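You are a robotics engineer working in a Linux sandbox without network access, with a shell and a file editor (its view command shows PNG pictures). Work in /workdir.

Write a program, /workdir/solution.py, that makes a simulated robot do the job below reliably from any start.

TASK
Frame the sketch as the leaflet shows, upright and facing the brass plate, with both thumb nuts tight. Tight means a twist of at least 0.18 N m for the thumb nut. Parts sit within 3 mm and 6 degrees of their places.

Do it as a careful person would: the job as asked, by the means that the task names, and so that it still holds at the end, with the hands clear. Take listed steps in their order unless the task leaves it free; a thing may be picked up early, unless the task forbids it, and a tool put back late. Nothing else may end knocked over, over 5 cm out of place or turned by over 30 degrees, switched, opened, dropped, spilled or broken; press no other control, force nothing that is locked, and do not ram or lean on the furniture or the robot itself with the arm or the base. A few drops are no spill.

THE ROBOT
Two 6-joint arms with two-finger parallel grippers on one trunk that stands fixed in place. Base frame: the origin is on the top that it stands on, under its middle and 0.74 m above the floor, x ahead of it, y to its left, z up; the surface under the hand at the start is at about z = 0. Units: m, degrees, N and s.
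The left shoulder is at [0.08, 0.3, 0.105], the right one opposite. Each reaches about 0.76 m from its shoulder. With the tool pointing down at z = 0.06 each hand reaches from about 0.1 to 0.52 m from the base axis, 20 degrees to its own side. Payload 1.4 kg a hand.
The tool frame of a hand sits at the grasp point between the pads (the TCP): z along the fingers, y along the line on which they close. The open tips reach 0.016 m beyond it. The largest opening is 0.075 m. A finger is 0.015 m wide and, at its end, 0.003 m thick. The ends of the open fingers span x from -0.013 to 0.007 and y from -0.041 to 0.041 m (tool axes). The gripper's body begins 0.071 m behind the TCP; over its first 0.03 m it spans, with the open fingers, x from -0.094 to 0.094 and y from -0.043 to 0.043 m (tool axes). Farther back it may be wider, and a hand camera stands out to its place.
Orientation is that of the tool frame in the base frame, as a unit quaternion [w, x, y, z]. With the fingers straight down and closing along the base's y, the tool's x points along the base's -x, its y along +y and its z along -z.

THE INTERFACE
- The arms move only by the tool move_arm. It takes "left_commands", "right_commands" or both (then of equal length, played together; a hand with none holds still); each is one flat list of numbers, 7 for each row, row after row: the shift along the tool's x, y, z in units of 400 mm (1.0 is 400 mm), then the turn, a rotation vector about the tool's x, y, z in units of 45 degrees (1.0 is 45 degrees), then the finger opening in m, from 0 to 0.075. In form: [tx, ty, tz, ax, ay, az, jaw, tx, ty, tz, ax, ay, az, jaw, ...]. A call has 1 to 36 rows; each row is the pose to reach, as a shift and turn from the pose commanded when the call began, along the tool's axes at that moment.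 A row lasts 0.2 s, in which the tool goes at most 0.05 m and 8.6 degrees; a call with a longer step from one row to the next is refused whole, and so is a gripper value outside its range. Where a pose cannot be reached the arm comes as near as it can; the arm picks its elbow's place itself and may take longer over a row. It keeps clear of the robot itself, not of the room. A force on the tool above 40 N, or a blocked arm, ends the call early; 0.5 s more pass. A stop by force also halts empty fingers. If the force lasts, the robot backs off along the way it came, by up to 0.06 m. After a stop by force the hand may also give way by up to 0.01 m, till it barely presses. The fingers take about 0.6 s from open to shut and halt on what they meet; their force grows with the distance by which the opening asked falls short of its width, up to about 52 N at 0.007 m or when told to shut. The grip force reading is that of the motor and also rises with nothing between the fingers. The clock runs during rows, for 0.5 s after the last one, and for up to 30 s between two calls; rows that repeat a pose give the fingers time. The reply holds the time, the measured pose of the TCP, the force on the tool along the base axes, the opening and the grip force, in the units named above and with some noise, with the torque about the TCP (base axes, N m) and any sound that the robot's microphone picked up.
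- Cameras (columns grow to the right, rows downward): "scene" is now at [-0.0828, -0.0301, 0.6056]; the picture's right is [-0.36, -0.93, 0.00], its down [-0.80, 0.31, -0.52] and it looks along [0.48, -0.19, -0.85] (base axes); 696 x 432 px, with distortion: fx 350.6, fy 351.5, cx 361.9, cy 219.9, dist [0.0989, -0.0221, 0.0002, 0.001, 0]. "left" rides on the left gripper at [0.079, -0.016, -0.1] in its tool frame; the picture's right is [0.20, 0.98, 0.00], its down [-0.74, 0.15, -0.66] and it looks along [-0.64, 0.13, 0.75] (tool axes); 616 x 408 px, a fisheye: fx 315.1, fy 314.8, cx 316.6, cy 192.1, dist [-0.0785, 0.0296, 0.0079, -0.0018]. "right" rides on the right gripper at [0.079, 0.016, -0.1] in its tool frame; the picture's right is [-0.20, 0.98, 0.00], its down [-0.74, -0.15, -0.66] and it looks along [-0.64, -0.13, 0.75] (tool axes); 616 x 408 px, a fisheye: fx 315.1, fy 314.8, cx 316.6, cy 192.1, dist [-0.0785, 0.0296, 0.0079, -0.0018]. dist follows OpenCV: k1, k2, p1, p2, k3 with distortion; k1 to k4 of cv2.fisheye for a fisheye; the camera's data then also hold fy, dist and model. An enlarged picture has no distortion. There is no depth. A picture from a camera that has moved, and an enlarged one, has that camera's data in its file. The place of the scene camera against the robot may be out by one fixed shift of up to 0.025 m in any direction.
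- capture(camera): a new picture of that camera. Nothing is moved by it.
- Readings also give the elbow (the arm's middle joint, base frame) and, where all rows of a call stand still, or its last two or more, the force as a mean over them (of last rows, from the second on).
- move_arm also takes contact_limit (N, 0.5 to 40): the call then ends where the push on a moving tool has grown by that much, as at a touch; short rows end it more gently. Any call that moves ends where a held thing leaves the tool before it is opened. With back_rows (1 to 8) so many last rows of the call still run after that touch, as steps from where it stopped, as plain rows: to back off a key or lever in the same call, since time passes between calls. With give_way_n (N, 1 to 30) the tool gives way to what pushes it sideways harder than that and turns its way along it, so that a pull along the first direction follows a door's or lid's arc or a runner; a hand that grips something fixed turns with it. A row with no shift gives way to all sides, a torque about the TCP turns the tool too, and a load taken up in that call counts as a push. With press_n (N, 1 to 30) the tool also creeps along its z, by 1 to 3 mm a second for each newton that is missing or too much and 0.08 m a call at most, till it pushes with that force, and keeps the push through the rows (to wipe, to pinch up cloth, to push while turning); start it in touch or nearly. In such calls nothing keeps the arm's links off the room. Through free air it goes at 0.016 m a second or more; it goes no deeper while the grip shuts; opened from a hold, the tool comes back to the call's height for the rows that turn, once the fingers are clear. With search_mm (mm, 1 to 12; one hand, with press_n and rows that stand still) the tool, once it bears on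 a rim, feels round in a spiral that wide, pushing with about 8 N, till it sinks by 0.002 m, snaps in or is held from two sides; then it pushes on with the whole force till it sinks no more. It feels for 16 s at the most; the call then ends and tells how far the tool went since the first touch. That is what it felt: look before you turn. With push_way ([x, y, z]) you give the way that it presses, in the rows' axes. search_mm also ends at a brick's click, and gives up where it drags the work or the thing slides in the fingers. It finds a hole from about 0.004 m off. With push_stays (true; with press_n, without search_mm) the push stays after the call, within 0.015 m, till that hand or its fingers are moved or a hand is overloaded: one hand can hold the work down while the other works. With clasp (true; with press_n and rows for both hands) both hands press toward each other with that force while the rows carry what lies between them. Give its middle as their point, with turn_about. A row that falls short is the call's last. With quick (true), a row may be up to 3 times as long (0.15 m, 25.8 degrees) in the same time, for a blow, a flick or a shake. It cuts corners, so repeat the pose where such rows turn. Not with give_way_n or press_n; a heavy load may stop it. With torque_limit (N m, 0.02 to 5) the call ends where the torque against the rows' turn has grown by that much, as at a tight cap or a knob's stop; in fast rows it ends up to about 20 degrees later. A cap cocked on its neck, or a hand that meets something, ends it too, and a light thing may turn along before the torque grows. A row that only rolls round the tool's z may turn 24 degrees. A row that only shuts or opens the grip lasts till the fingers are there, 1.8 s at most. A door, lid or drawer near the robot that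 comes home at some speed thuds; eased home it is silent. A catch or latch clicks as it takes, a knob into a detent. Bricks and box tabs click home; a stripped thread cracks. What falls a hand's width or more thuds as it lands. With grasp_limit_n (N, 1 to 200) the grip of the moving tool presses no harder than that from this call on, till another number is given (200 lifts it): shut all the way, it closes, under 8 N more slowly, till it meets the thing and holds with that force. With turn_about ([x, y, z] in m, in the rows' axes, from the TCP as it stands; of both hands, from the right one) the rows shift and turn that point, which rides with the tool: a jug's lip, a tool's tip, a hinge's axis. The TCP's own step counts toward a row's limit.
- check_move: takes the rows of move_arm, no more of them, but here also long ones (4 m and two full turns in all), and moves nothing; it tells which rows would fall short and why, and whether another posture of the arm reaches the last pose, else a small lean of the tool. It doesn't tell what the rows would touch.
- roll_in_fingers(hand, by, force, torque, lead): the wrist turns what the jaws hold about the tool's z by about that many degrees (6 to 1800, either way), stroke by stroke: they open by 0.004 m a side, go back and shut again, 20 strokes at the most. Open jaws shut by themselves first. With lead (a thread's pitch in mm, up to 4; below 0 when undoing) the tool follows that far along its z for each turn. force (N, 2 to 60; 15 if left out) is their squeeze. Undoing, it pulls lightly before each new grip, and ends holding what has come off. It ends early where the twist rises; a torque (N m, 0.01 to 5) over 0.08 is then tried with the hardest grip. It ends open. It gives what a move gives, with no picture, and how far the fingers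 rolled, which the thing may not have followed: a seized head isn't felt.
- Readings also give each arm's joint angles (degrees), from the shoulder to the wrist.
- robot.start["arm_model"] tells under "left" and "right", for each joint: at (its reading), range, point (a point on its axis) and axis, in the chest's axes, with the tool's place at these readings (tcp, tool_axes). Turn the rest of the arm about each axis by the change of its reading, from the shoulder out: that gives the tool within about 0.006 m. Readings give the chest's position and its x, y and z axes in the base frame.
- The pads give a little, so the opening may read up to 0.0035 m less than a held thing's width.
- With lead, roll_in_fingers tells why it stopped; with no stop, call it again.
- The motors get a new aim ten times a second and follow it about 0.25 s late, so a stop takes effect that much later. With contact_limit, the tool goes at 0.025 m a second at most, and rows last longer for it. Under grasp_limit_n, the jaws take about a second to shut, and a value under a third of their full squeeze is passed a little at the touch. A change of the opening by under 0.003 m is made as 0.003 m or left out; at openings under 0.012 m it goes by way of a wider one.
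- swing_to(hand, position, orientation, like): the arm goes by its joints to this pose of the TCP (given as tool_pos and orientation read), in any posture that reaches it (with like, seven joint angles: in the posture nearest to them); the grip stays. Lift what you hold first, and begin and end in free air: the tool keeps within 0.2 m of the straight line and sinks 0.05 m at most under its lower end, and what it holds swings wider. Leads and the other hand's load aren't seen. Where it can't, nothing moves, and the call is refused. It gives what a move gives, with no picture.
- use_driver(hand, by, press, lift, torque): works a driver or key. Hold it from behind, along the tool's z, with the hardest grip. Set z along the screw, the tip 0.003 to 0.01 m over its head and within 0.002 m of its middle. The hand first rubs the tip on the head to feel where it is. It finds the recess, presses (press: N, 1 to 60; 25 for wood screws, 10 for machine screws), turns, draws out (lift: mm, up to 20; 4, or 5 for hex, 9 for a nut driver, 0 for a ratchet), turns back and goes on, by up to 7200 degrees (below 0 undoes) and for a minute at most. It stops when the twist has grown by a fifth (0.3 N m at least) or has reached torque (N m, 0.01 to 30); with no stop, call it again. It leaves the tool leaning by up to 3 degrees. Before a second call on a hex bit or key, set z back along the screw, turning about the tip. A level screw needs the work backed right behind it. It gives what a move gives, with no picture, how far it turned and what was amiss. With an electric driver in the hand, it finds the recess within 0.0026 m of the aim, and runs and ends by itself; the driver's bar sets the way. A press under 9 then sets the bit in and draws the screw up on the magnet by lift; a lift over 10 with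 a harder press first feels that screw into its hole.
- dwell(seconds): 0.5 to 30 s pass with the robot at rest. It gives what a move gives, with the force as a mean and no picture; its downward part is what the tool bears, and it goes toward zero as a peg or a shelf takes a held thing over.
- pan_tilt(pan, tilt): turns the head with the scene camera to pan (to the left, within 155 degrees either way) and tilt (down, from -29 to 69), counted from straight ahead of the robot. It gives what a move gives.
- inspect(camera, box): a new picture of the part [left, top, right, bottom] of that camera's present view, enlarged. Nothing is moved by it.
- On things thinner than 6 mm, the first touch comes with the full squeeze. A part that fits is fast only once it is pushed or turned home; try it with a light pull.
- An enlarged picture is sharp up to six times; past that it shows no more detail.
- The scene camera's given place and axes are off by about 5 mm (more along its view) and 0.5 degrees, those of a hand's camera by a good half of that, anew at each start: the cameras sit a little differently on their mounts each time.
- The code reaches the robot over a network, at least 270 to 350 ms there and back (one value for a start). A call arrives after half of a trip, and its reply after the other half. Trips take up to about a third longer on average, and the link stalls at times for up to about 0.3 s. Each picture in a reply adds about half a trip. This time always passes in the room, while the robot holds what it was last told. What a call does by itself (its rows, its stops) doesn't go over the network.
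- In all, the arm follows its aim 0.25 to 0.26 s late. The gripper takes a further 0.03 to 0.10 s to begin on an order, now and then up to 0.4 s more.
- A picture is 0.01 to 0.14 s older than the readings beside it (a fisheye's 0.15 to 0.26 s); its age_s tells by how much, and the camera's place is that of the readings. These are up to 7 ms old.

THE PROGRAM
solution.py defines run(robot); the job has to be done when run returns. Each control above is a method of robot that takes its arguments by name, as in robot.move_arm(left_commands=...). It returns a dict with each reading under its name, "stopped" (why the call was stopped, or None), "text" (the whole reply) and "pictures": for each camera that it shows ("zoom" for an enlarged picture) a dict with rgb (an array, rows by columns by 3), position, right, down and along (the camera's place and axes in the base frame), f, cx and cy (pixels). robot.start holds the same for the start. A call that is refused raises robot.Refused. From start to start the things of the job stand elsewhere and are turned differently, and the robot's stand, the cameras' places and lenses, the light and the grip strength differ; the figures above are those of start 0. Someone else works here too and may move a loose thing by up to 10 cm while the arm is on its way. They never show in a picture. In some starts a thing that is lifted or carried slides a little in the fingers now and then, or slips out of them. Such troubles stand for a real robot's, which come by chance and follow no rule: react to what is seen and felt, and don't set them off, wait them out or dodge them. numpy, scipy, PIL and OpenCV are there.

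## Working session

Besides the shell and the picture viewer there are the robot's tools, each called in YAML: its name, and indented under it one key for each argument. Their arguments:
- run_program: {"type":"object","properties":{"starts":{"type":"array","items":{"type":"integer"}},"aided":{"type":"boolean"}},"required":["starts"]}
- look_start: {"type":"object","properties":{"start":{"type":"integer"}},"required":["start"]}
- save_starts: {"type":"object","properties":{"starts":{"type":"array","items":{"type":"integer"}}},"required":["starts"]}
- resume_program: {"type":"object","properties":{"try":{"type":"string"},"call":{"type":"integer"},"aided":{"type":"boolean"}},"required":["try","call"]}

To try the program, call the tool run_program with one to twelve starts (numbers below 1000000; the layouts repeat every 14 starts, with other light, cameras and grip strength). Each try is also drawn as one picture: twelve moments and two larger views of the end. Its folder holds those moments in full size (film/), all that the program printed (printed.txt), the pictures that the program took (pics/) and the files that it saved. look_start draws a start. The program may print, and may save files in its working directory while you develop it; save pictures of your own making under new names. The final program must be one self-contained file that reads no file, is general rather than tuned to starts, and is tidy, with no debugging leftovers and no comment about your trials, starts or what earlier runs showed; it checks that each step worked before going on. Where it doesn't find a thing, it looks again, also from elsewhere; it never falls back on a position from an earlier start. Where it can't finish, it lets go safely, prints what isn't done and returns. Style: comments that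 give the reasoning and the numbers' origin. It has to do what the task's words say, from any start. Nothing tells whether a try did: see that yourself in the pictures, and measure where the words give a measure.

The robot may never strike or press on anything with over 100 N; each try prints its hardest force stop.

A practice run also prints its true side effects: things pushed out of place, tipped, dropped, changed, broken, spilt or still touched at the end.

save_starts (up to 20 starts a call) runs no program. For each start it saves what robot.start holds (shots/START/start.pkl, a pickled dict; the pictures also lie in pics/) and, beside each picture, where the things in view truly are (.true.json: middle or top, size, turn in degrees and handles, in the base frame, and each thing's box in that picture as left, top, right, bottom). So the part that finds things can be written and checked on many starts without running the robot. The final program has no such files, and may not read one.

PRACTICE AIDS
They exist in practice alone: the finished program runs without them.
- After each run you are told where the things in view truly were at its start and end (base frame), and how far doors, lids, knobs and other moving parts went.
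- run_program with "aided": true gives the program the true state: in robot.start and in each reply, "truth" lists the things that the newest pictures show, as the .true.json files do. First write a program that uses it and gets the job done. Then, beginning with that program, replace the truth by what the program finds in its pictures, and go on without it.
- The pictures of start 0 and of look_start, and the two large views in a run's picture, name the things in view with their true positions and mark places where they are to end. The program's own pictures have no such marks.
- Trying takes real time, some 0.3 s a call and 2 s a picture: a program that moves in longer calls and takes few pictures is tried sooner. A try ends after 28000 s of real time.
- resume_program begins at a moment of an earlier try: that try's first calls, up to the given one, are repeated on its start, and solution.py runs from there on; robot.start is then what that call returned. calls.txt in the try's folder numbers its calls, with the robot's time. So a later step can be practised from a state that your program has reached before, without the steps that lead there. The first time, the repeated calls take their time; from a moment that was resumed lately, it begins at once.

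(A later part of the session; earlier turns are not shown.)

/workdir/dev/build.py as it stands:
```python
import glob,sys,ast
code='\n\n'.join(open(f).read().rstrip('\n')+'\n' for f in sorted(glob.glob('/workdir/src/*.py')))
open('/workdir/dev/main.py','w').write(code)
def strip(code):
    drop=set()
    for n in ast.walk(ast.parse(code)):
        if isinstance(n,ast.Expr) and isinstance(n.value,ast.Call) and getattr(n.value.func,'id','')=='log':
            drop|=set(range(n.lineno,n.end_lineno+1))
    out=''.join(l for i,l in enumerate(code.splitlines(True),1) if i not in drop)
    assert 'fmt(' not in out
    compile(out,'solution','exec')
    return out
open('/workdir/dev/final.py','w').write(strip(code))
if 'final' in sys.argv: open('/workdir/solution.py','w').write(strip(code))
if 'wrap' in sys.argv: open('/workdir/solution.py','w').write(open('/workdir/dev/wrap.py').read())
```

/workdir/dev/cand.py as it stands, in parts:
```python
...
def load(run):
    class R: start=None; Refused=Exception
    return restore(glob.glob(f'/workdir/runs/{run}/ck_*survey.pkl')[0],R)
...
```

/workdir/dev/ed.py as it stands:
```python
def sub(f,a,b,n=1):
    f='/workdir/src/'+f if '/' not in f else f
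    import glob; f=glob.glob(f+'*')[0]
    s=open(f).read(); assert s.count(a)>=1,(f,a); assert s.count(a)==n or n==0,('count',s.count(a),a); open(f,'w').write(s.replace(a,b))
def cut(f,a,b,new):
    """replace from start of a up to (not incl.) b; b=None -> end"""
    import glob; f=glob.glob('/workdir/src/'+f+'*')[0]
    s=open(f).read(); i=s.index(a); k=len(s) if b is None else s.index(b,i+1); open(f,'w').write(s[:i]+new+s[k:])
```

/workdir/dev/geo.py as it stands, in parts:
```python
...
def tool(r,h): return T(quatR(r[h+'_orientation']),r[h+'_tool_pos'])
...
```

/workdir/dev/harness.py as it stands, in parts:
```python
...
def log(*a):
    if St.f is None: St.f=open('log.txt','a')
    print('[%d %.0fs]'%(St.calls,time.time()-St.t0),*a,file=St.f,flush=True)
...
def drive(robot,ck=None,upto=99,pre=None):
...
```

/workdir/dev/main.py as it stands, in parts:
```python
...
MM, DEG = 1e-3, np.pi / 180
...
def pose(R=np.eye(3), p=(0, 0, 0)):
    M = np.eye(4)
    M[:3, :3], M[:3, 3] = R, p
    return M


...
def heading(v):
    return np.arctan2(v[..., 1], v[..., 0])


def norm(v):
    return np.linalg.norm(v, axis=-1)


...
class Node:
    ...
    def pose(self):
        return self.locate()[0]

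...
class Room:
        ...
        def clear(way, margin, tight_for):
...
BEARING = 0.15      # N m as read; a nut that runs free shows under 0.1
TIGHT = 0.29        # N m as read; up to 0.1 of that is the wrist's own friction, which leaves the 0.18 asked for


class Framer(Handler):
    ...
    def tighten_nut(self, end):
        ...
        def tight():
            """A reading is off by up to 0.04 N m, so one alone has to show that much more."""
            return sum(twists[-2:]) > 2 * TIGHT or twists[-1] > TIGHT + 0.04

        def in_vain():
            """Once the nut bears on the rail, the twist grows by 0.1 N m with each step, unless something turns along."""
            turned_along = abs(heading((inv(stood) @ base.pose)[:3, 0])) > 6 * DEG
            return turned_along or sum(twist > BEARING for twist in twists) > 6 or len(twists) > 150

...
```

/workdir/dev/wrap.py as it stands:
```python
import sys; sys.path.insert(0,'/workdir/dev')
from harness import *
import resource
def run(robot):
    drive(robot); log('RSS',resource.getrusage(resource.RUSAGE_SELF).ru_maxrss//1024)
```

```bash
cd /workdir && for r in 067_start176 067_start177 066_start168 067_start178; do echo == $r; awk '/STEP tightening/{n=0} /turned/{a[n++]=$0} /seated/{if(n){for(i=(n>11?n-11:0);i<n;i++)print a[i]; print "--"; n=0}}' runs/$r/log.txt | cut -c1-120 | sed 's/^\[[^]]*\] *//' > /tmp/t.txt; if [ $r = 067_start176 ]; then tail -12 /tmp/t.txt; else head -12 /tmp/t.txt | tail -8; fi; done
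```

```text
== 067_start176
turned 10 5.67 [-0.05, -0.05, 0.08] [0.5, -0.2, 9.0] 0.0247
turned 10 5.67 [0.02, -0.04, 0.17] [0.4, 0.0, 9.9] 0.0247
turned 10 5.67 [-0.08, 0.08, 0.29] [1.2, 0.0, 17.6] 0.0247
turned 10 5.67 [0.08, -0.03, 0.15] [0.7, 0.6, 15.1] 0.025
turned 10 5.67 [0.24, -0.03, 0.19] [1.0, 1.0, 6.7] 0.0245
turned 0 5.67 [-0.04, -0.01, 0.06] [0.0, 2.7, -0.8] 0.0245
turned -170 6.14 [0.0, 0.01, 0.0] [0.6, 1.0, 0.3] 0.0384
turned 10 6.14 [-0.14, 0.09, 0.22] [0.7, 0.4, 13.7] 0.025
turned 10 6.14 [-0.02, 0.0, 0.07] [-1.0, -1.0, 13.8] 0.0245
turned 10 6.14 [-0.1, 0.28, 0.33] [2.5, -0.6, 4.6] 0.0242
turned 0 6.14 [-0.02, -0.16, 0.12] [-0.5, 0.4, -4.0] 0.0242
--
== 067_start177
turned 10 5.78 [0.1, -0.17, 0.03] [-1.3, -1.9, 7.4] 0.0248
turned 10 5.78 [0.0, -0.08, 0.01] [-0.4, -1.8, 6.5] 0.0248
turned 10 5.78 [0.01, 0.05, 0.06] [1.0, 0.1, 9.1] 0.0248
turned 10 5.78 [0.05, 0.13, 0.17] [2.4, 2.0, 11.3] 0.0248
turned 10 5.78 [-0.11, 0.08, 0.15] [1.3, 2.0, 19.7] 0.0241
turned 10 5.78 [0.19, 0.13, 0.33] [1.8, -0.8, 9.0] 0.0241
turned 0 5.78 [-0.12, 0.05, 0.26] [0.9, -0.2, -0.5] 0.0241
--
== 066_start168
turned 10 5.83 [0.07, 0.06, 0.08] [0.0, -0.3, 8.2] 0.0243
turned 10 5.83 [0.13, -0.23, 0.03] [-0.6, -0.7, 8.7] 0.0243
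turned 10 5.83 [0.09, -0.22, 0.01] [0.2, -0.4, 8.2] 0.0243
turned 10 5.83 [0.03, -0.01, 0.03] [-0.5, -1.1, 8.9] 0.0243
turned 10 5.83 [0.06, 0.04, 0.14] [-0.3, -0.9, 8.2] 0.0243
turned 10 5.83 [0.12, 0.06, 0.33] [-0.5, -1.3, 6.4] 0.0243
turned 0 5.83 [0.18, 0.15, 0.26] [0.7, -0.5, -0.8] 0.0243
--
== 067_start178
turned 0 5.64 [-0.26, 0.14, 0.07] [0.4, 1.0, 1.3] 0.0245
turned -145 6.04 [0.0, -0.03, 0.02] [0.1, 0.4, -0.6] 0.0375
turned 10 6.04 [0.16, -0.13, 0.22] [-0.3, -1.2, 6.0] 0.0248
turned 10 6.04 [0.07, -0.07, 0.3] [-0.2, -1.3, 14.2] 0.0248
turned 10 6.04 [0.22, -0.11, 0.14] [-0.1, -2.7, 12.7] 0.0245
turned 10 6.04 [0.11, -0.04, 0.41] [0.2, -2.0, 5.3] 0.0242
turned 0 6.04 [-0.04, 0.09, 0.25] [0.2, 0.7, -0.1] 0.0242
--
```

```bash
cd /workdir && cat dev/tw.py | head -30; cat dev/tw2; python - <<'E'
import json,glob
t=json.load(open(sorted(glob.glob('/workdir/shots/0/pics/*.true.json'))[0])); print(str(t)[:900])
E
grep -l "truth" dev/*.py | head -20
```

```text
import glob,re,sys
for r in sys.argv[1:]:
  for d in sorted(glob.glob('/workdir/runs/%s*'%r)):
    try: L=open(d+'/log.txt').read().split('\n')
    except: continue
    tw=[];out=[]
    for l in L:
        m=re.search(r'turned (\d+) ([\d.]+) \[(.*?)\] \[(.*?)\]',l)
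        if m and 0<int(m[1])<=10: tw.append((eval(m[3]),eval(m[4])))
        elif tw and 'see scene base' in l and tw[-1][0][2]>.12:
            y=re.findall(r'\[([^\]]*)\]',l)[-1].split()[-1]
            free=[t[0][2] for t in tw[-12:-4]]
            print(d[14:].ljust(13),'free %.2f'%(sum(free)/max(len(free),1)),' '.join('%.2f'%t[0][2] for t in tw[-5:]),'push %.0f'%tw[-1][1][2],'tilt %.2f'%(tw[-1][0][0]**2+tw[-1][0][1]**2)**.5,'yaw',y,'True' in l); tw=[]
#!/bin/bash
for d in /workdir/runs/$1*; do grep "turned" $d/log.txt | awk -v n=$(basename $d) 'BEGIN{printf "%s ",n}{gsub(/[\[\],]/,""); if ($4==0 && p>0.14) printf "%s,%s,%s (%s) t%s| ", ppp,pp, p, f,$5; ppp=pp; pp=p; p=$8; f=$11} END{print ""}'; done
{'time_s': 0.0, 'things': [{'name': 'frame base', 'centre': [0.248, -0.14, 0.073], 'size': [0.21, 0.08, 0.145], 'yaw': -89.0, 'tilt': 0, 'foot_top_z': [0.0, 0.145]}, {'name': 'frame side', 'centre': [0.163, -0.452, 0.051], 'size': [0.024, 0.036, 0.102], 'yaw': -73.0, 'tilt': 0, 'foot_top_z': [0.0, 0.102]}, {'name': 'frame side', 'centre': [0.151, -0.144, 0.018], 'size': [0.024, 0.036, 0.102], 'yaw': 126.0, 'tilt': 90, 'foot_top_z': [0.0, 0.036]}, {'name': 'ball and cone sketch', 'centre': [0.419, -0.072, 0.053], 'size': [0.14, 0.003, 0.096], 'yaw': -84.0, 'tilt': 3, 'foot_top_z': [0.005, 0.101], 'box': [-21, 72, 19, 115]}, {'name': 'window mount', 'centre': [0.379, -0.076, 0.053], 'size': [0.14, 0.003, 0.096], 'yaw': -84.0, 'tilt': 3, 'foot_top_z': [0.005, 0.101], 'box': [-9, 39, 7, 55]}, {'name': 'acrylic pane', 'centre': [0.34, -0.08, 0.053], 'size': [0.14, 0.003, 0.096], 'yaw': -84.0,
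dev/harness.py
dev/rob.py
```

```bash
cd /workdir && cat > dev/twx.py <<'E'
"""dev only: logs the nut's true angle at each short step"""
from harness import *
_ta=Framer.turn_about
def ta(s,nut,start,stop,push=0.0,**o):
    r=_ta(s,nut,start,stop,push,**o)
    if push!=1 and start>=stop or nut.turns==0:
        if nut.turns>5.2 or nut.turns==0:
            t=s.robot.capture(camera='right').get('truth'); t=t['things'] if isinstance(t,dict) else t
            p=nut.pose[:3,3]; n=min([x for x in t if x['name']=='thumb nut'],key=lambda x:norm(np.array(x['centre'])-p),default=None)
            b=[x for x in t if x['name']=='frame base']
            log('TW',round((start-stop)/DEG),push,round(nut.turns,3),r,s.arm.reply['right_contact_force'][2],s.arm.width,n and n['yaw'],b and b[0]['yaw'],n and n['centre'][2],round(heading(s.arm.tool.pose[:3,1])/DEG,1))
    return r
Framer.turn_about=ta
E
cat > solution.py <<'E'
import sys; sys.path.insert(0,'/workdir/dev')
from twx import *
def run(robot):
    main.TIGHT=0.45; drive(robot)
E
```

```text
(no output)
```

run_program:
  starts: [183,190,192,195,176]
  aided: true

```text
start 183: the program ran to its end; ended at 1635 s after 809 calls; force stops 0; side effects: none; picture: runs/068_start183/film.png
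truly, at the start (base frame, m): frame base middle [0.252, -0.126, 0.073], turned -91.0 degrees; frame side middle [0.225, -0.462, 0.051], turned -70.0 degrees; frame side middle [0.159, -0.19, 0.051], turned 119.0 degrees; ball and cone sketch middle [0.41, -0.13, 0.053], turned -90.0 degrees; window mount middle [0.37, -0.13, 0.053], turned -90.0 degrees; acrylic pane middle [0.33, -0.13, 0.053], turned -90.0 degrees; top rail middle [0.246, 0.094, 0.007], turned 103.0 degrees; thumb nut middle [0.428, -0.281, 0.009], turned -163.0 degrees; thumb nut middle [0.285, -0.401, 0.009], turned -113.0 degrees; manikin chest middle [0.351, 0.31, 0.05], turned -90.0 degrees; manikin forearm middle [0.281, 0.277, 0.052], turned -90.0 degrees; manikin forearm middle [0.281, 0.347, 0.052], turned -90.0 degrees; sheet rack middle [0.368, -0.13, 0.012], turned -90.0 degrees; manikin thigh middle [0.351, 0.425, 0.05], turned -90.0 degrees; peg board middle [0.283, 0.35, 0.021], turned -90.0 degrees; manikin shin middle [0.288, 0.425, 0.05], turned -90.0 degrees
truly, at the end (base frame, m): frame base middle [0.25, -0.125, 0.073], turned -93.0 degrees; frame side middle [0.254, -0.049, 0.067], turned 87.0 degrees; frame side middle [0.246, -0.201, 0.067], turned -94.0 degrees; ball and cone sketch middle [0.261, -0.126, 0.068], turned -93.0 degrees; window mount middle [0.25, -0.125, 0.068], turned -93.0 degrees; acrylic pane middle [0.239, -0.124, 0.068], turned -93.0 degrees; top rail middle [0.25, -0.126, 0.125], turned 87.0 degrees; thumb nut middle [0.246, -0.204, 0.141], turned -140.0 degrees; thumb nut middle [0.254, -0.046, 0.141], turned -47.0 degrees; manikin chest middle [0.351, 0.31, 0.05], turned -90.0 degrees; manikin forearm middle [0.281, 0.277, 0.052], turned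 -90.0 degrees; manikin forearm middle [0.281, 0.347, 0.052], turned -90.0 degrees; manikin thigh middle [0.351, 0.425, 0.05], turned -90.0 degrees; peg board middle [0.283, 0.35, 0.021], turned -90.0 degrees; manikin shin middle [0.288, 0.425, 0.05], turned -90.0 degrees; manikin upper arm middle [0.213, 0.313, 0.033], turned -90.0 degrees

start 190: the program ran to its end; ended at 1851 s after 839 calls; force stops 0; side effects: none; picture: runs/068_start190/film.png
truly, at the start (base frame, m): frame base middle [0.174, -0.122, 0.073], turned -144.0 degrees; frame side middle [0.363, -0.299, 0.051], turned 34.0 degrees; frame side middle [0.424, -0.243, 0.051], turned 13.0 degrees; ball and cone sketch middle [0.411, -0.089, 0.053], turned -87.0 degrees; window mount middle [0.371, -0.091, 0.053], turned -87.0 degrees; acrylic pane middle [0.331, -0.094, 0.053], turned -87.0 degrees; top rail middle [0.264, 0.147, 0.007], turned -9.0 degrees; thumb nut middle [0.235, -0.301, 0.009], turned -58.0 degrees; thumb nut middle [0.292, -0.272, 0.009], turned 122.0 degrees; manikin chest middle [0.351, 0.41, 0.05], turned -90.0 degrees; manikin forearm middle [0.281, 0.377, 0.052], turned -90.0 degrees; manikin forearm middle [0.281, 0.447, 0.052], turned -90.0 degrees; framing leaflet middle [0.575, -0.176, 0.133], turned -87.0 degrees; peg board middle [0.283, 0.45, 0.021], turned -90.0 degrees; sheet rack middle [0.369, -0.092, 0.012], turned -87.0 degrees; manikin upper arm middle [0.213, 0.413, 0.033], turned -90.0 degrees
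truly, at the end (base frame, m): frame base middle [0.176, -0.05, 0.073], turned -138.0 degrees; frame side middle [0.118, -0.1, 0.067], turned -138.0 degrees; frame side middle [0.232, 0.001, 0.067], turned 41.0 degrees; ball and cone sketch middle [0.183, -0.058, 0.068], turned -139.0 degrees; window mount middle [0.175, -0.05, 0.068], turned -138.0 degrees; acrylic pane middle [0.168, -0.041, 0.068], turned -138.0 degrees; top rail middle [0.175, -0.049, 0.125], turned 41.0 degrees; thumb nut middle [0.235, 0.003, 0.141], turned -129.0 degrees; thumb nut middle [0.116, -0.102, 0.141], turned 126.0 degrees; manikin chest middle [0.351, 0.41, 0.05], turned -90.0 degrees; manikin forearm middle [0.281, 0.377, 0.052], turned -90.0 degrees; manikin forearm middle [0.281, 0.447, 0.052], turned -90.0 degrees; peg board middle [0.283, 0.45, 0.021], turned -90.0 degrees; manikin upper arm middle [0.213, 0.413, 0.033], turned -90.0 degrees; manikin thigh middle [0.351, 0.525, 0.05], turned -90.0 degrees; manikin shin middle [0.288, 0.525, 0.05], turned -90.0 degrees

start 192: the program ran to its end; ended at 2099 s after 1018 calls; force stops 0; side effects: none; picture: runs/068_start192/film.png
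truly, at the start (base frame, m): frame base middle [0.159, -0.002, 0.073], turned -68.0 degrees; frame side middle [0.129, -0.394, 0.051], turned 55.0 degrees; frame side middle [0.179, -0.459, 0.051], turned -10.0 degrees; ball and cone sketch middle [0.403, -0.247, 0.053], turned -85.0 degrees; window mount middle [0.368, -0.25, 0.053], turned -85.0 degrees; acrylic pane middle [0.328, -0.253, 0.053], turned -85.0 degrees; top rail middle [0.292, -0.04, 0.007], turned -98.0 degrees; thumb nut middle [0.255, -0.284, 0.009], turned 93.0 degrees; thumb nut middle [0.278, -0.416, 0.009], turned 83.0 degrees; manikin chest middle [0.351, 0.26, 0.05], turned -90.0 degrees; manikin thigh middle [0.351, 0.375, 0.05], turned -90.0 degrees; sheet rack middle [0.366, -0.25, 0.012], turned -85.0 degrees; manikin forearm middle [0.281, 0.297, 0.052], turned -90.0 degrees; manikin forearm middle [0.281, 0.227, 0.052], turned -90.0 degrees; manikin shin middle [0.288, 0.375, 0.05], turned -90.0 degrees; peg board middle [0.283, 0.3, 0.021], turned -90.0 degrees
truly, at the end (base frame, m): frame base middle [0.161, -0.003, 0.073], turned -71.0 degrees; frame side middle [0.186, -0.075, 0.067], turned -72.0 degrees; frame side middle [0.136, 0.069, 0.067], turned 110.0 degrees; ball and cone sketch middle [0.172, 0.0, 0.068], turned -71.0 degrees; window mount middle [0.162, -0.002, 0.068], turned -71.0 degrees; acrylic pane middle [0.151, -0.006, 0.068], turned -71.0 degrees; top rail middle [0.161, -0.003, 0.125], turned -71.0 degrees; thumb nut middle [0.187, -0.077, 0.141], turned 88.0 degrees; thumb nut middle [0.135, 0.072, 0.141], turned 74.0 degrees; manikin chest middle [0.351, 0.26, 0.05], turned -90.0 degrees; manikin thigh middle [0.351, 0.375, 0.05], turned -90.0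 degrees; manikin forearm middle [0.281, 0.297, 0.052], turned -90.0 degrees; manikin shin middle [0.288, 0.375, 0.05], turned -90.0 degrees; manikin forearm middle [0.281, 0.227, 0.052], turned -90.0 degrees; peg board middle [0.283, 0.3, 0.021], turned -90.0 degrees; manikin upper arm middle [0.213, 0.263, 0.033], turned -90.0 degrees

start 195: the program ran to its end; ended at 2088 s after 1060 calls; force stops 1, the hardest at 40 N; side effects: none; picture: runs/068_start195/film.png
truly, at the start (base frame, m): frame base middle [0.19, -0.1, 0.073], turned -99.0 degrees; frame side middle [0.329, -0.316, 0.051], turned -21.0 degrees; frame side middle [0.389, -0.367, 0.051], turned -34.0 degrees; ball and cone sketch middle [0.384, -0.115, 0.053], turned -73.0 degrees; window mount middle [0.346, -0.126, 0.053], turned -73.0 degrees; acrylic pane middle [0.308, -0.138, 0.053], turned -73.0 degrees; top rail middle [0.247, 0.132, 0.007], turned 163.0 degrees; thumb nut middle [0.1, -0.073, 0.009], turned 51.0 degrees; thumb nut middle [0.281, -0.276, 0.009], turned 174.0 degrees; manikin chest middle [0.301, 0.36, 0.05], turned -90.0 degrees; framing leaflet middle [0.552, -0.213, 0.133], turned -88.0 degrees; manikin forearm middle [0.231, 0.327, 0.052], turned -90.0 degrees; manikin forearm middle [0.231, 0.397, 0.052], turned -90.0 degrees; sheet rack middle [0.344, -0.127, 0.012], turned -73.0 degrees; manikin thigh middle [0.301, 0.475, 0.05], turned -90.0 degrees; peg board middle [0.233, 0.4, 0.021], turned -90.0 degrees
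truly, at the end (base frame, m): frame base middle [0.2, -0.044, 0.073], turned -99.0 degrees; frame side middle [0.212, 0.031, 0.067], turned 82.0 degrees; frame side middle [0.187, -0.119, 0.067], turned -100.0 degrees; ball and cone sketch middle [0.21, -0.047, 0.068], turned -99.0 degrees; window mount middle [0.199, -0.045, 0.068], turned -99.0 degrees; acrylic pane middle [0.188, -0.043, 0.068], turned -99.0 degrees; top rail middle [0.2, -0.045, 0.125], turned -99.0 degrees; thumb nut middle [0.187, -0.122, 0.141], turned -138.0 degrees; thumb nut middle [0.212, 0.034, 0.141], turned -133.0 degrees; manikin chest middle [0.301, 0.36, 0.05], turned -90.0 degrees; manikin forearm middle [0.231, 0.327, 0.052], turned -90.0 degrees; manikin forearm middle [0.231, 0.397, 0.052], turned -90.0 degrees; manikin thigh middle [0.301, 0.475, 0.05], turned -90.0 degrees; peg board middle [0.233, 0.4, 0.021], turned -90.0 degrees; sheet rack middle [0.344, -0.127, 0.012], turned -73.0 degrees; manikin shin middle [0.238, 0.475, 0.05], turned -90.0 degrees

start 176: the program ran to its end; ended at 2086 s after 959 calls; force stops 0; side effects: none; picture: runs/068_start176/film.png
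truly, at the start (base frame, m): frame base middle [0.174, -0.122, 0.073], turned -144.0 degrees; frame side middle [0.363, -0.299, 0.051], turned 34.0 degrees; frame side middle [0.424, -0.243, 0.051], turned 13.0 degrees; ball and cone sketch middle [0.411, -0.089, 0.053], turned -87.0 degrees; window mount middle [0.371, -0.091, 0.053], turned -87.0 degrees; acrylic pane middle [0.331, -0.094, 0.053], turned -87.0 degrees; top rail middle [0.264, 0.147, 0.007], turned -9.0 degrees; thumb nut middle [0.235, -0.301, 0.009], turned -58.0 degrees; thumb nut middle [0.292, -0.272, 0.009], turned 122.0 degrees; manikin chest middle [0.351, 0.41, 0.05], turned -90.0 degrees; manikin forearm middle [0.281, 0.377, 0.052], turned -90.0 degrees; manikin forearm middle [0.281, 0.447, 0.052], turned -90.0 degrees; framing leaflet middle [0.575, -0.176, 0.133], turned -87.0 degrees; peg board middle [0.283, 0.45, 0.021], turned -90.0 degrees; sheet rack middle [0.369, -0.092, 0.012], turned -87.0 degrees; manikin upper arm middle [0.213, 0.413, 0.033], turned -90.0 degrees
truly, at the end (base frame, m): frame base middle [0.174, -0.03, 0.073], turned -140.0 degrees; frame side middle [0.115, -0.078, 0.067], turned -140.0 degrees; frame side middle [0.232, 0.019, 0.067], turned 40.0 degrees; ball and cone sketch middle [0.182, -0.038, 0.068], turned -141.0 degrees; window mount middle [0.174, -0.029, 0.068], turned -141.0 degrees; acrylic pane middle [0.167, -0.02, 0.068], turned -141.0 degrees; top rail middle [0.174, -0.029, 0.125], turned 39.0 degrees; thumb nut middle [0.113, -0.08, 0.141], turned 180.0 degrees; thumb nut middle [0.235, 0.021, 0.141], turned 115.0 degrees; manikin chest middle [0.351, 0.41, 0.05], turned -90.0 degrees; manikin forearm middle [0.281, 0.377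, 0.052], turned -90.0 degrees; manikin forearm middle [0.281, 0.447, 0.052], turned -90.0 degrees; peg board middle [0.283, 0.45, 0.021], turned -90.0 degrees; manikin upper arm middle [0.213, 0.413, 0.033], turned -90.0 degrees; manikin thigh middle [0.351, 0.525, 0.05], turned -90.0 degrees; manikin shin middle [0.288, 0.525, 0.05], turned -90.0 degrees
```

```bash
cd /workdir && dev/sm 068 130; cat > dev/twy.py <<'E'
import glob,sys
for d in sorted(glob.glob('/workdir/runs/%s_*'%sys.argv[1])):
    rows=[]
    def flush():
        if not rows: return
        first=next((i for i,r in enumerate(rows) if r[3]>.15 and r[0]>0),len(rows)); rs=rows[max(first-3,0):]
        a0=rs[0][6]-rs[0][7]; b0=rs[0][7]; h0=rs[0][9]
        print(d[-8:],' '.join(('%d:%.2f(%d,b%d)'%((a0-(r[6]-r[7])+30)%360-30,r[3],r[4],(b0-r[7]+180)%360-180) if r[0]>0 else '|%d|'%((a0-(r[6]-r[7])+30)%360-30)) for r in rs)); rows.clear()
    for l in open(d+'/log.txt'):
        if ' TW ' in l:
            try: rows.append([float(x) for x in l.split(' TW ')[1].split()])
            except ValueError: pass
        if 'STEP' in l or 'DONE' in l: flush()
    flush()
E
python dev/twy.py 068
```

```text
== 068_start176: 22 48 94 146 190 233 281 310 380 585 647  [957 1689s] DO
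      5 [563 1055s] TROUBLE the thumb nut doesn't get tight
      1 [957 1689s] DONE
== 068_start183: 23 29 133 265 309 344 375 417 465 623 646  [807 1293s] DO
      1 [807 1293s] DONE
== 068_start190: 22 48 103 154 185 219 274 303 468 627 679  [837 1408s] DO
      1 [358 673s] move_arm | stopped in row 7 (right hand): the held thing left the tool; the comma [0.2961, -0.2016, 0.1217] | right joi
      1 [358 673s] TROUBLE stopped in row 7 (right hand): the held thing left the tool; the commanded pose is now the measured one
      1 [837 1408s] DONE
== 068_start192: 25 30 222 291 327 373 403 441 496 797 870  [1017 1620s] D
      1 [67 133s] TROUBLE a pose is out of reach
      1 [154 280s] TROUBLE a straight move is out of reach
      3 [694 1145s] TROUBLE the thumb nut doesn't get tight
      1 [819 1294s] TROUBLE the thumb nut isn't where it was
      1 [1017 1620s] DONE
== 068_start195: 22 47 94 147 179 219 247 286 348 622 656  [1058 1781s] D
      1 [512 895s] move_arm | stopped in row 5 (right hand): the held thing left the tool; the comma [0.2252, 0.0351, 0.1463] | right join
      1 [512 895s] TROUBLE stopped in row 5 (right hand): the held thing left the tool; the commanded pose is now the measured one
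      1 [534 927s] move_arm | stopped in row 4 (right hand): the held thing left the tool; the comma [0.1961, 0.0522, 0.1521] | right join
      1 [534 927s] TROUBLE stopped in row 4 (right hand): the held thing left the tool; the commanded pose is now the measured one
      1 [567 975s] move_arm | stopped in row 5 (right hand): the held thing left the tool; the comma [0.21, 0.0523, 0.1541] | right joints
      1 [567 975s] TROUBLE stopped in row 5 (right hand): the held thing left the tool; the commanded pose is now the measured one
      1 [594 1014s] move_arm | stopped in row 4 (right hand): the force on the tool passed its limit  [0.202, 0.0556, 0.1442] | right join
      1 [594 1014s] TROUBLE stopped in row 4 (right hand): the force on the tool passed its limit at 40 N (the readings are from after the
      2 [825 1355s] TROUBLE the thumb nut doesn't get tight
      1 [905 1497s] move_arm | stopped in row 4 (right hand): the held thing left the tool; the comma [0.1971, -0.1048, 0.1507] | right jo
      1 [905 1497s] TROUBLE stopped in row 4 (right hand): the held thing left the tool; the commanded pose is now the measured one
      3 [947 1579s] TROUBLE the thumb nut doesn't get tight
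      1 [1058 1781s] DONE
start176 0:0.02(6,b0) 10:0.07(7,b0) 20:0.07(6,b0) 29:0.24(7,b0) 37:0.22(16,b0) 44:0.37(16,b0) 49:0.34(16,b0) 50:0.18(16,b0) 52:0.07(15,b0) 61:0.11(7,b0) |62| 62:0.44(6,b0) 62:0.28(14,b0) |63| 63:0.22(6,b0) 63:0.52(17,b0) |63|
start176 0:0.06(10,b0) 10:0.07(7,b0) 20:0.14(7,b0) 30:0.25(8,b0) 38:0.37(16,b0) 43:0.38(16,b0) 44:0.22(15,b0) |44| 45:0.46(15,b0) 45:0.16(14,b0) 45:0.17(14,b0) |45| 46:0.49(6,b0) 47:0.27(15,b0) 47:-0.04(14,b0) 47:0.42(6,b0) 56:0.07(13,b0) 66:0.11(5,b0) 76:0.08(6,b0) 86:0.16(6,b0) 96:0.19(15,b0) 106:0.15(14,b0) 116:0.21(8,b0) 125:0.23(16,b0) |126| 126:0.23(8,b0) 126:0.00(15,b0) 126:0.46(5,b0) 133:0.16(14,b0) 142:0.26(14,b0) 152:0.27(14,b0) 161:0.32(14,b0) 171:0.22(12,b0) |172| 172:0.19(7,b0) 172:0.36(15,b0) 172:0.13(15,b0) 172:0.27(4,b0) 177:0.17(14,b1) 186:0.27(15,b1) 196:0.35(15,b1) 205:0.32(15,b1) |207| 206:0.02(6,b1) 206:0.47(6,b1) 206:0.35(16,b1) 206:0.11(14,b1) 208:0.23(4,b1) 215:0.50(17,b1) |215|
start183 0:0.07(8,b0) 10:0.07(7,b0) 19:0.15(8,b0) 27:0.28(5,b0) 28:0.06(14,b0) 30:0.42(7,b0) 36:0.56(13,b0) |38|
start183 0:0.05(9,b0) 10:0.03(8,b0) 19:0.06(7,b0) 29:0.17(8,b0) 33:0.16(15,b0) 34:0.33(15,b0) 41:0.36(16,b0) 48:0.53(15,b0) |48|
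start190 0:0.01(7,b0) 10:0.02(10,b0) 20:0.08(8,b0) 30:0.20(8,b0) 35:0.20(17,b0) 34:0.21(16,b1) 42:0.31(16,b1) 48:0.52(16,b1) |49|
start190 0:0.02(8,b0) 9:0.08(9,b0) 19:0.12(7,b0) 28:0.20(9,b0) 29:0.06(14,b0) 33:0.32(7,b0) 41:0.42(14,b0) 47:0.62(16,b0) |48|
start192 0:0.09(9,b0) 10:0.04(10,b0) 20:0.11(9,b0) 30:0.17(10,b0) 38:0.30(17,b0) 39:0.20(16,b0) 39:-0.01(17,b0) |39| 39:0.09(6,b0) 43:0.45(6,b0) 44:0.31(12,b0) 44:0.00(12,b0) 44:0.32(5,b0) 47:0.38(12,b0) |48| 47:0.36(5,b2) 48:0.09(12,b2) 48:0.35(5,b2) 49:0.28(13,b2) 49:0.16(11,b2) 53:0.11(13,b2) 62:0.05(5,b2) 72:0.08(6,b2) 81:0.15(5,b2) 91:0.12(5,b2) 101:0.20(8,b2) 110:0.18(17,b2) 119:0.18(16,b2) |120| 120:0.26(6,b2) 120:0.39(15,b2) 120:0.05(13,b2) 120:0.19(6,b2) 120:0.42(13,b2) 124:0.16(14,b2) 132:0.21(16,b2) 134:0.09(15,b2) 139:0.22(7,b2) |140| 140:0.50(7,b2) |140|
start192 0:0.02(7,b0) 9:0.09(7,b0) 19:0.09(10,b0) 28:0.24(6,b0) 36:0.31(16,b0) 44:0.44(16,b0) 49:0.50(15,b0) |49|
start195 0:0.06(10,b0) 10:0.08(9,b0) 20:0.09(6,b0) 28:0.28(8,b0) 35:0.40(17,b0) 40:0.47(16,b0) 40:0.09(16,b0) 40:0.36(8,b0) 41:-0.08(16,b0) 40:0.07(6,b-1) 41:0.39(7,b-1) 41:0.02(12,b-1) 41:0.01(5,b-1) 42:0.42(7,b-1) 42:0.26(14,b-1) 42:-0.02(14,b-1) 43:0.27(4,b-1) 43:0.46(15,b-1) 44:0.14(12,b-1) 44:0.02(5,b-2) 44:0.32(6,b-2) 45:0.32(15,b-2) 45:0.07(16,b-2) 45:0.30(6,b-2) 46:0.12(6,b-2) 46:0.29(6,b-2) 46:0.52(16,b-2) |47|
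start195 0:0.07(8,b0) 9:0.14(7,b0) 11:0.15(8,b0) 18:0.23(8,b1) 25:0.33(14,b1) |26| 26:0.08(15,b1) 26:0.26(7,b1) 31:0.46(12,b1) 33:0.26(12,b1) 33:0.05(12,b1) 34:0.49(3,b1) 35:0.37(11,b1) |36| 37:0.47(7,b1) 37:0.15(16,b1) 37:0.18(5,b1) 38:0.45(13,b1) 38:0.20(12,b1) 38:0.20(13,b1) 43:0.06(11,b1) 53:0.12(3,b1) 63:0.12(3,b1) 73:0.10(3,b1) 83:0.12(3,b1) 93:0.15(3,b1) 103:0.17(2,b1) 113:0.20(12,b1) |113| 113:0.04(8,b2) 113:0.39(5,b2) 113:0.41(16,b2) 113:0.02(13,b2) 113:0.36(7,b2) 113:0.39(12,b2) 113:0.26(13,b2) 113:0.10(9,b2) 113:0.37(7,b2) 113:0.36(16,b2) 113:0.10(14,b2) 113:0.35(3,b2) 121:0.22(12,b2) 131:0.18(16,b2) 141:0.16(16,b2) 151:0.32(13,b2) |152| 152:0.33(7,b2) 152:0.03(17,b2) 152:0.47(4,b2) 152:0.35(14,b2) 153:0.09(15,b2) 155:0.17(3,b2) 164:0.24(16,b2) 173:0.25(15,b2) 183:0.37(14,b2) |183| 183:0.47(7,b3) 183:0.09(17,b3) 183:0.37(5,b3) 183:0.37(16,b3) 185:0.21(16,b3) 186:0.23(16,b3) 191:0.30(15,b3) 200:0.35(16,b3) |201| 201:0.08(8,b3) 201:0.34(8,b3) 201:0.33(17,b3) 201:0.13(17,b3) 201:0.43(4,b3) 205:0.59(16,b3) |205|
```

```bash
cd /workdir && python - <<'E'
import sys; sys.path.insert(0,'dev')
from ed import *
sub('90',"TIGHT = 0.29        # N m as read; up to 0.1 of that is the wrist's own friction, which leaves the 0.18 asked for\n",
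"TIGHT = 0.32        # N m as read: the 0.18 asked for, up to 0.1 for the wrist's own friction, and 0.04 for noise\n")
sub('90','''            """A reading is off by up to 0.04 N m, so one alone has to show that much more."""
            return sum(twists[-2:]) > 2 * TIGHT or twists[-1] > TIGHT + 0.04
''','''            """The twist comes and goes as the pads ride over the knurl, so the two highest readings count."""
            return sum(sorted(twists)[-2:]) > 2 * TIGHT
''')
sub('90',"sum(twist > BEARING for twist in twists) > 6","sum(twist > BEARING for twist in twists) > 7")
E
python dev/build.py; awk '/STEP base/{p=1} /STEP second side/{p=0} p' runs/068_start192/log.txt | grep -vE "   see |WIDER|settled" | cut -c1-200 | head -70
```

```text
[25 85s] STEP base
[30 93s] site 9.5 29.4 0.0 [165.4  -5.2   0. ] [ -0.    0.  -68.2] 0
[30 107s] CHECKPOINT s1
[30 107s] STEP first side
[51 118s] asked side 16 14 6.0138787394669855
[55 119s] asked side 4 4 0.14293853522989083
[59 120s] asked side 4 4 0.14293853522989083
[59 120s] plan 1.7507574216017054 [ 0.  0. 82.] [  0. 152.   0.] None
[63 126s] down [ 1.2 -0.1  1.6] [-0.1  0.2 -0.1]
[65 129s] width 0.0353 56.5
[67 133s] TROUBLE a pose is out of reach
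[78 152s] on spot [-2.7 -1.4 -0.1] [-0.3  0.6 -0.4]
[99 180s]   confirm scene thumb nut True [ 284. -420.    0.] [ 0.  0. 45.] rests 3 e85/q0.87/s0/c1.00 e33/q0.67/s1/c1.00 e31/q0.66/s3/c1.00 e31/q0.66/s5/c1.00
[111 183s] asked side 12 12 6.660909949225275
[115 184s] asked side 4 4 0.06707399453297994
[119 185s] asked side 4 4 0.06707399453297994
[119 185s] plan 3.124041249646592 [ 0.  0. 82.] [  0. 152.   0.] None
[123 190s] down [ 1.4 -0.1  1.3] [ 0.4  0.3 -0.2]
[125 193s] width 0.0353 56.4
[139 233s]   watched [ 1.94 -0.04  0.31] [ 1.9 -0.1  0.3] [-0.3 -0.2  0.4] [0.12 0.14 0.32 0.18 0.14 0.22]
[145 254s]   watched [ 3.25 -2.43  3.46] [ 3.3 -2.4  3.4] [-0.7 -0.7 -0.1] [0.11 0.17 0.49 0.18 0.13 0.22]
[151 275s]   watched [ 0.64 -0.83 -2.75] [ 0.6 -0.8 -2.7] [0.  0.1 0.1] [0.14 0.17 0.49 0.17 0.14 0.24]
[151 275s] before [ 2.03 -1.78  1.61]
[152 277s] dipped [ 1.98 -1.99  0.56] [ 2.  -2.   0.5] [-0.5 -0.4 -0. ]
[154 280s]   seen [ 2.01 -2.04 -0.18] [ 2.  -2.  -0.2] [-0.2 -0.3 -0.1]
[154 280s]   touch [ 2.05 -2.07 -0.  ]
[154 280s] TROUBLE a straight move is out of reach
[164 298s] on spot [-3.2  3.5  0.2] [ 0.5  0.5 -0.3]
[186 309s] asked side 14 4 6.206420502069369
[188 309s] asked side 2 2 0.0743630165722778
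[190 310s] asked side 2 2 0.0743630165722778
[190 310s] plan 2.6276262734013685 [ 0.  0. 82.] [  0. 152.   0.] None
[193 313s] down [2.3 2.4 0.2] [-0.2  0.6 -0.3]
[195 316s] width 0.0353 57.3
[208 352s]   watched [-0.68  1.01 -0.78] [-0.7  1.  -0.7] [ 0.6  0.7 -0.1] [0.12 0.18 0.54 0.18 0.15 0.26]
[208 352s] before [-1.03  1.37  3.22]
[209 354s] dipped [-0.92 -0.02 -8.57] [-0.9 -0.  -8.5] [ 1.3  1.8 -0.2]
[211 357s]   seen [-0.48  0.47 -8.99] [-0.5  0.5 -8.9] [ 1.5  1.9 -0.2]
[212 359s] lowered to 70.0 [-0.1 -0.1 -0.3] [ 0.1  0.1 -0. ]
[214 365s] lowered to 15.0 [-0.5 -1.1 -0.5] [ 0.1  0.1 -0.2]
[216 369s] lowered to -2.0 [ 0.4 -1.   2.3] [-0.1 -0.1 -0.1]
[218 372s] pressed [-0.1 -0.3  0.7] [-0.4 -0.2  0.2]
[222 376s] seated [True, True] [-0.2 -0.2  0. ] [0.1 0.2 0.5]
[222 376s] CHECKPOINT s2
```

```bash
cd /workdir && ls && wc -l src/* && cat solution.py | head -30 && python dev/build.py && python dev/lint.py
```

```text
dev
pics
runs
shots
solution.py
src
start0
    19 src/00_head.py
   147 src/10_geometry.py
   193 src/20_shapes.py
   169 src/30_belief.py
   290 src/40_pictures.py
   253 src/50_arm.py
   263 src/60_scene.py
   370 src/70_plans.py
   414 src/80_handling.py
   367 src/90_job.py
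  2485 total
import sys; sys.path.insert(0,'/workdir/dev')
from twx import *
def run(robot):
    main.TIGHT=0.45; drive(robot)
```

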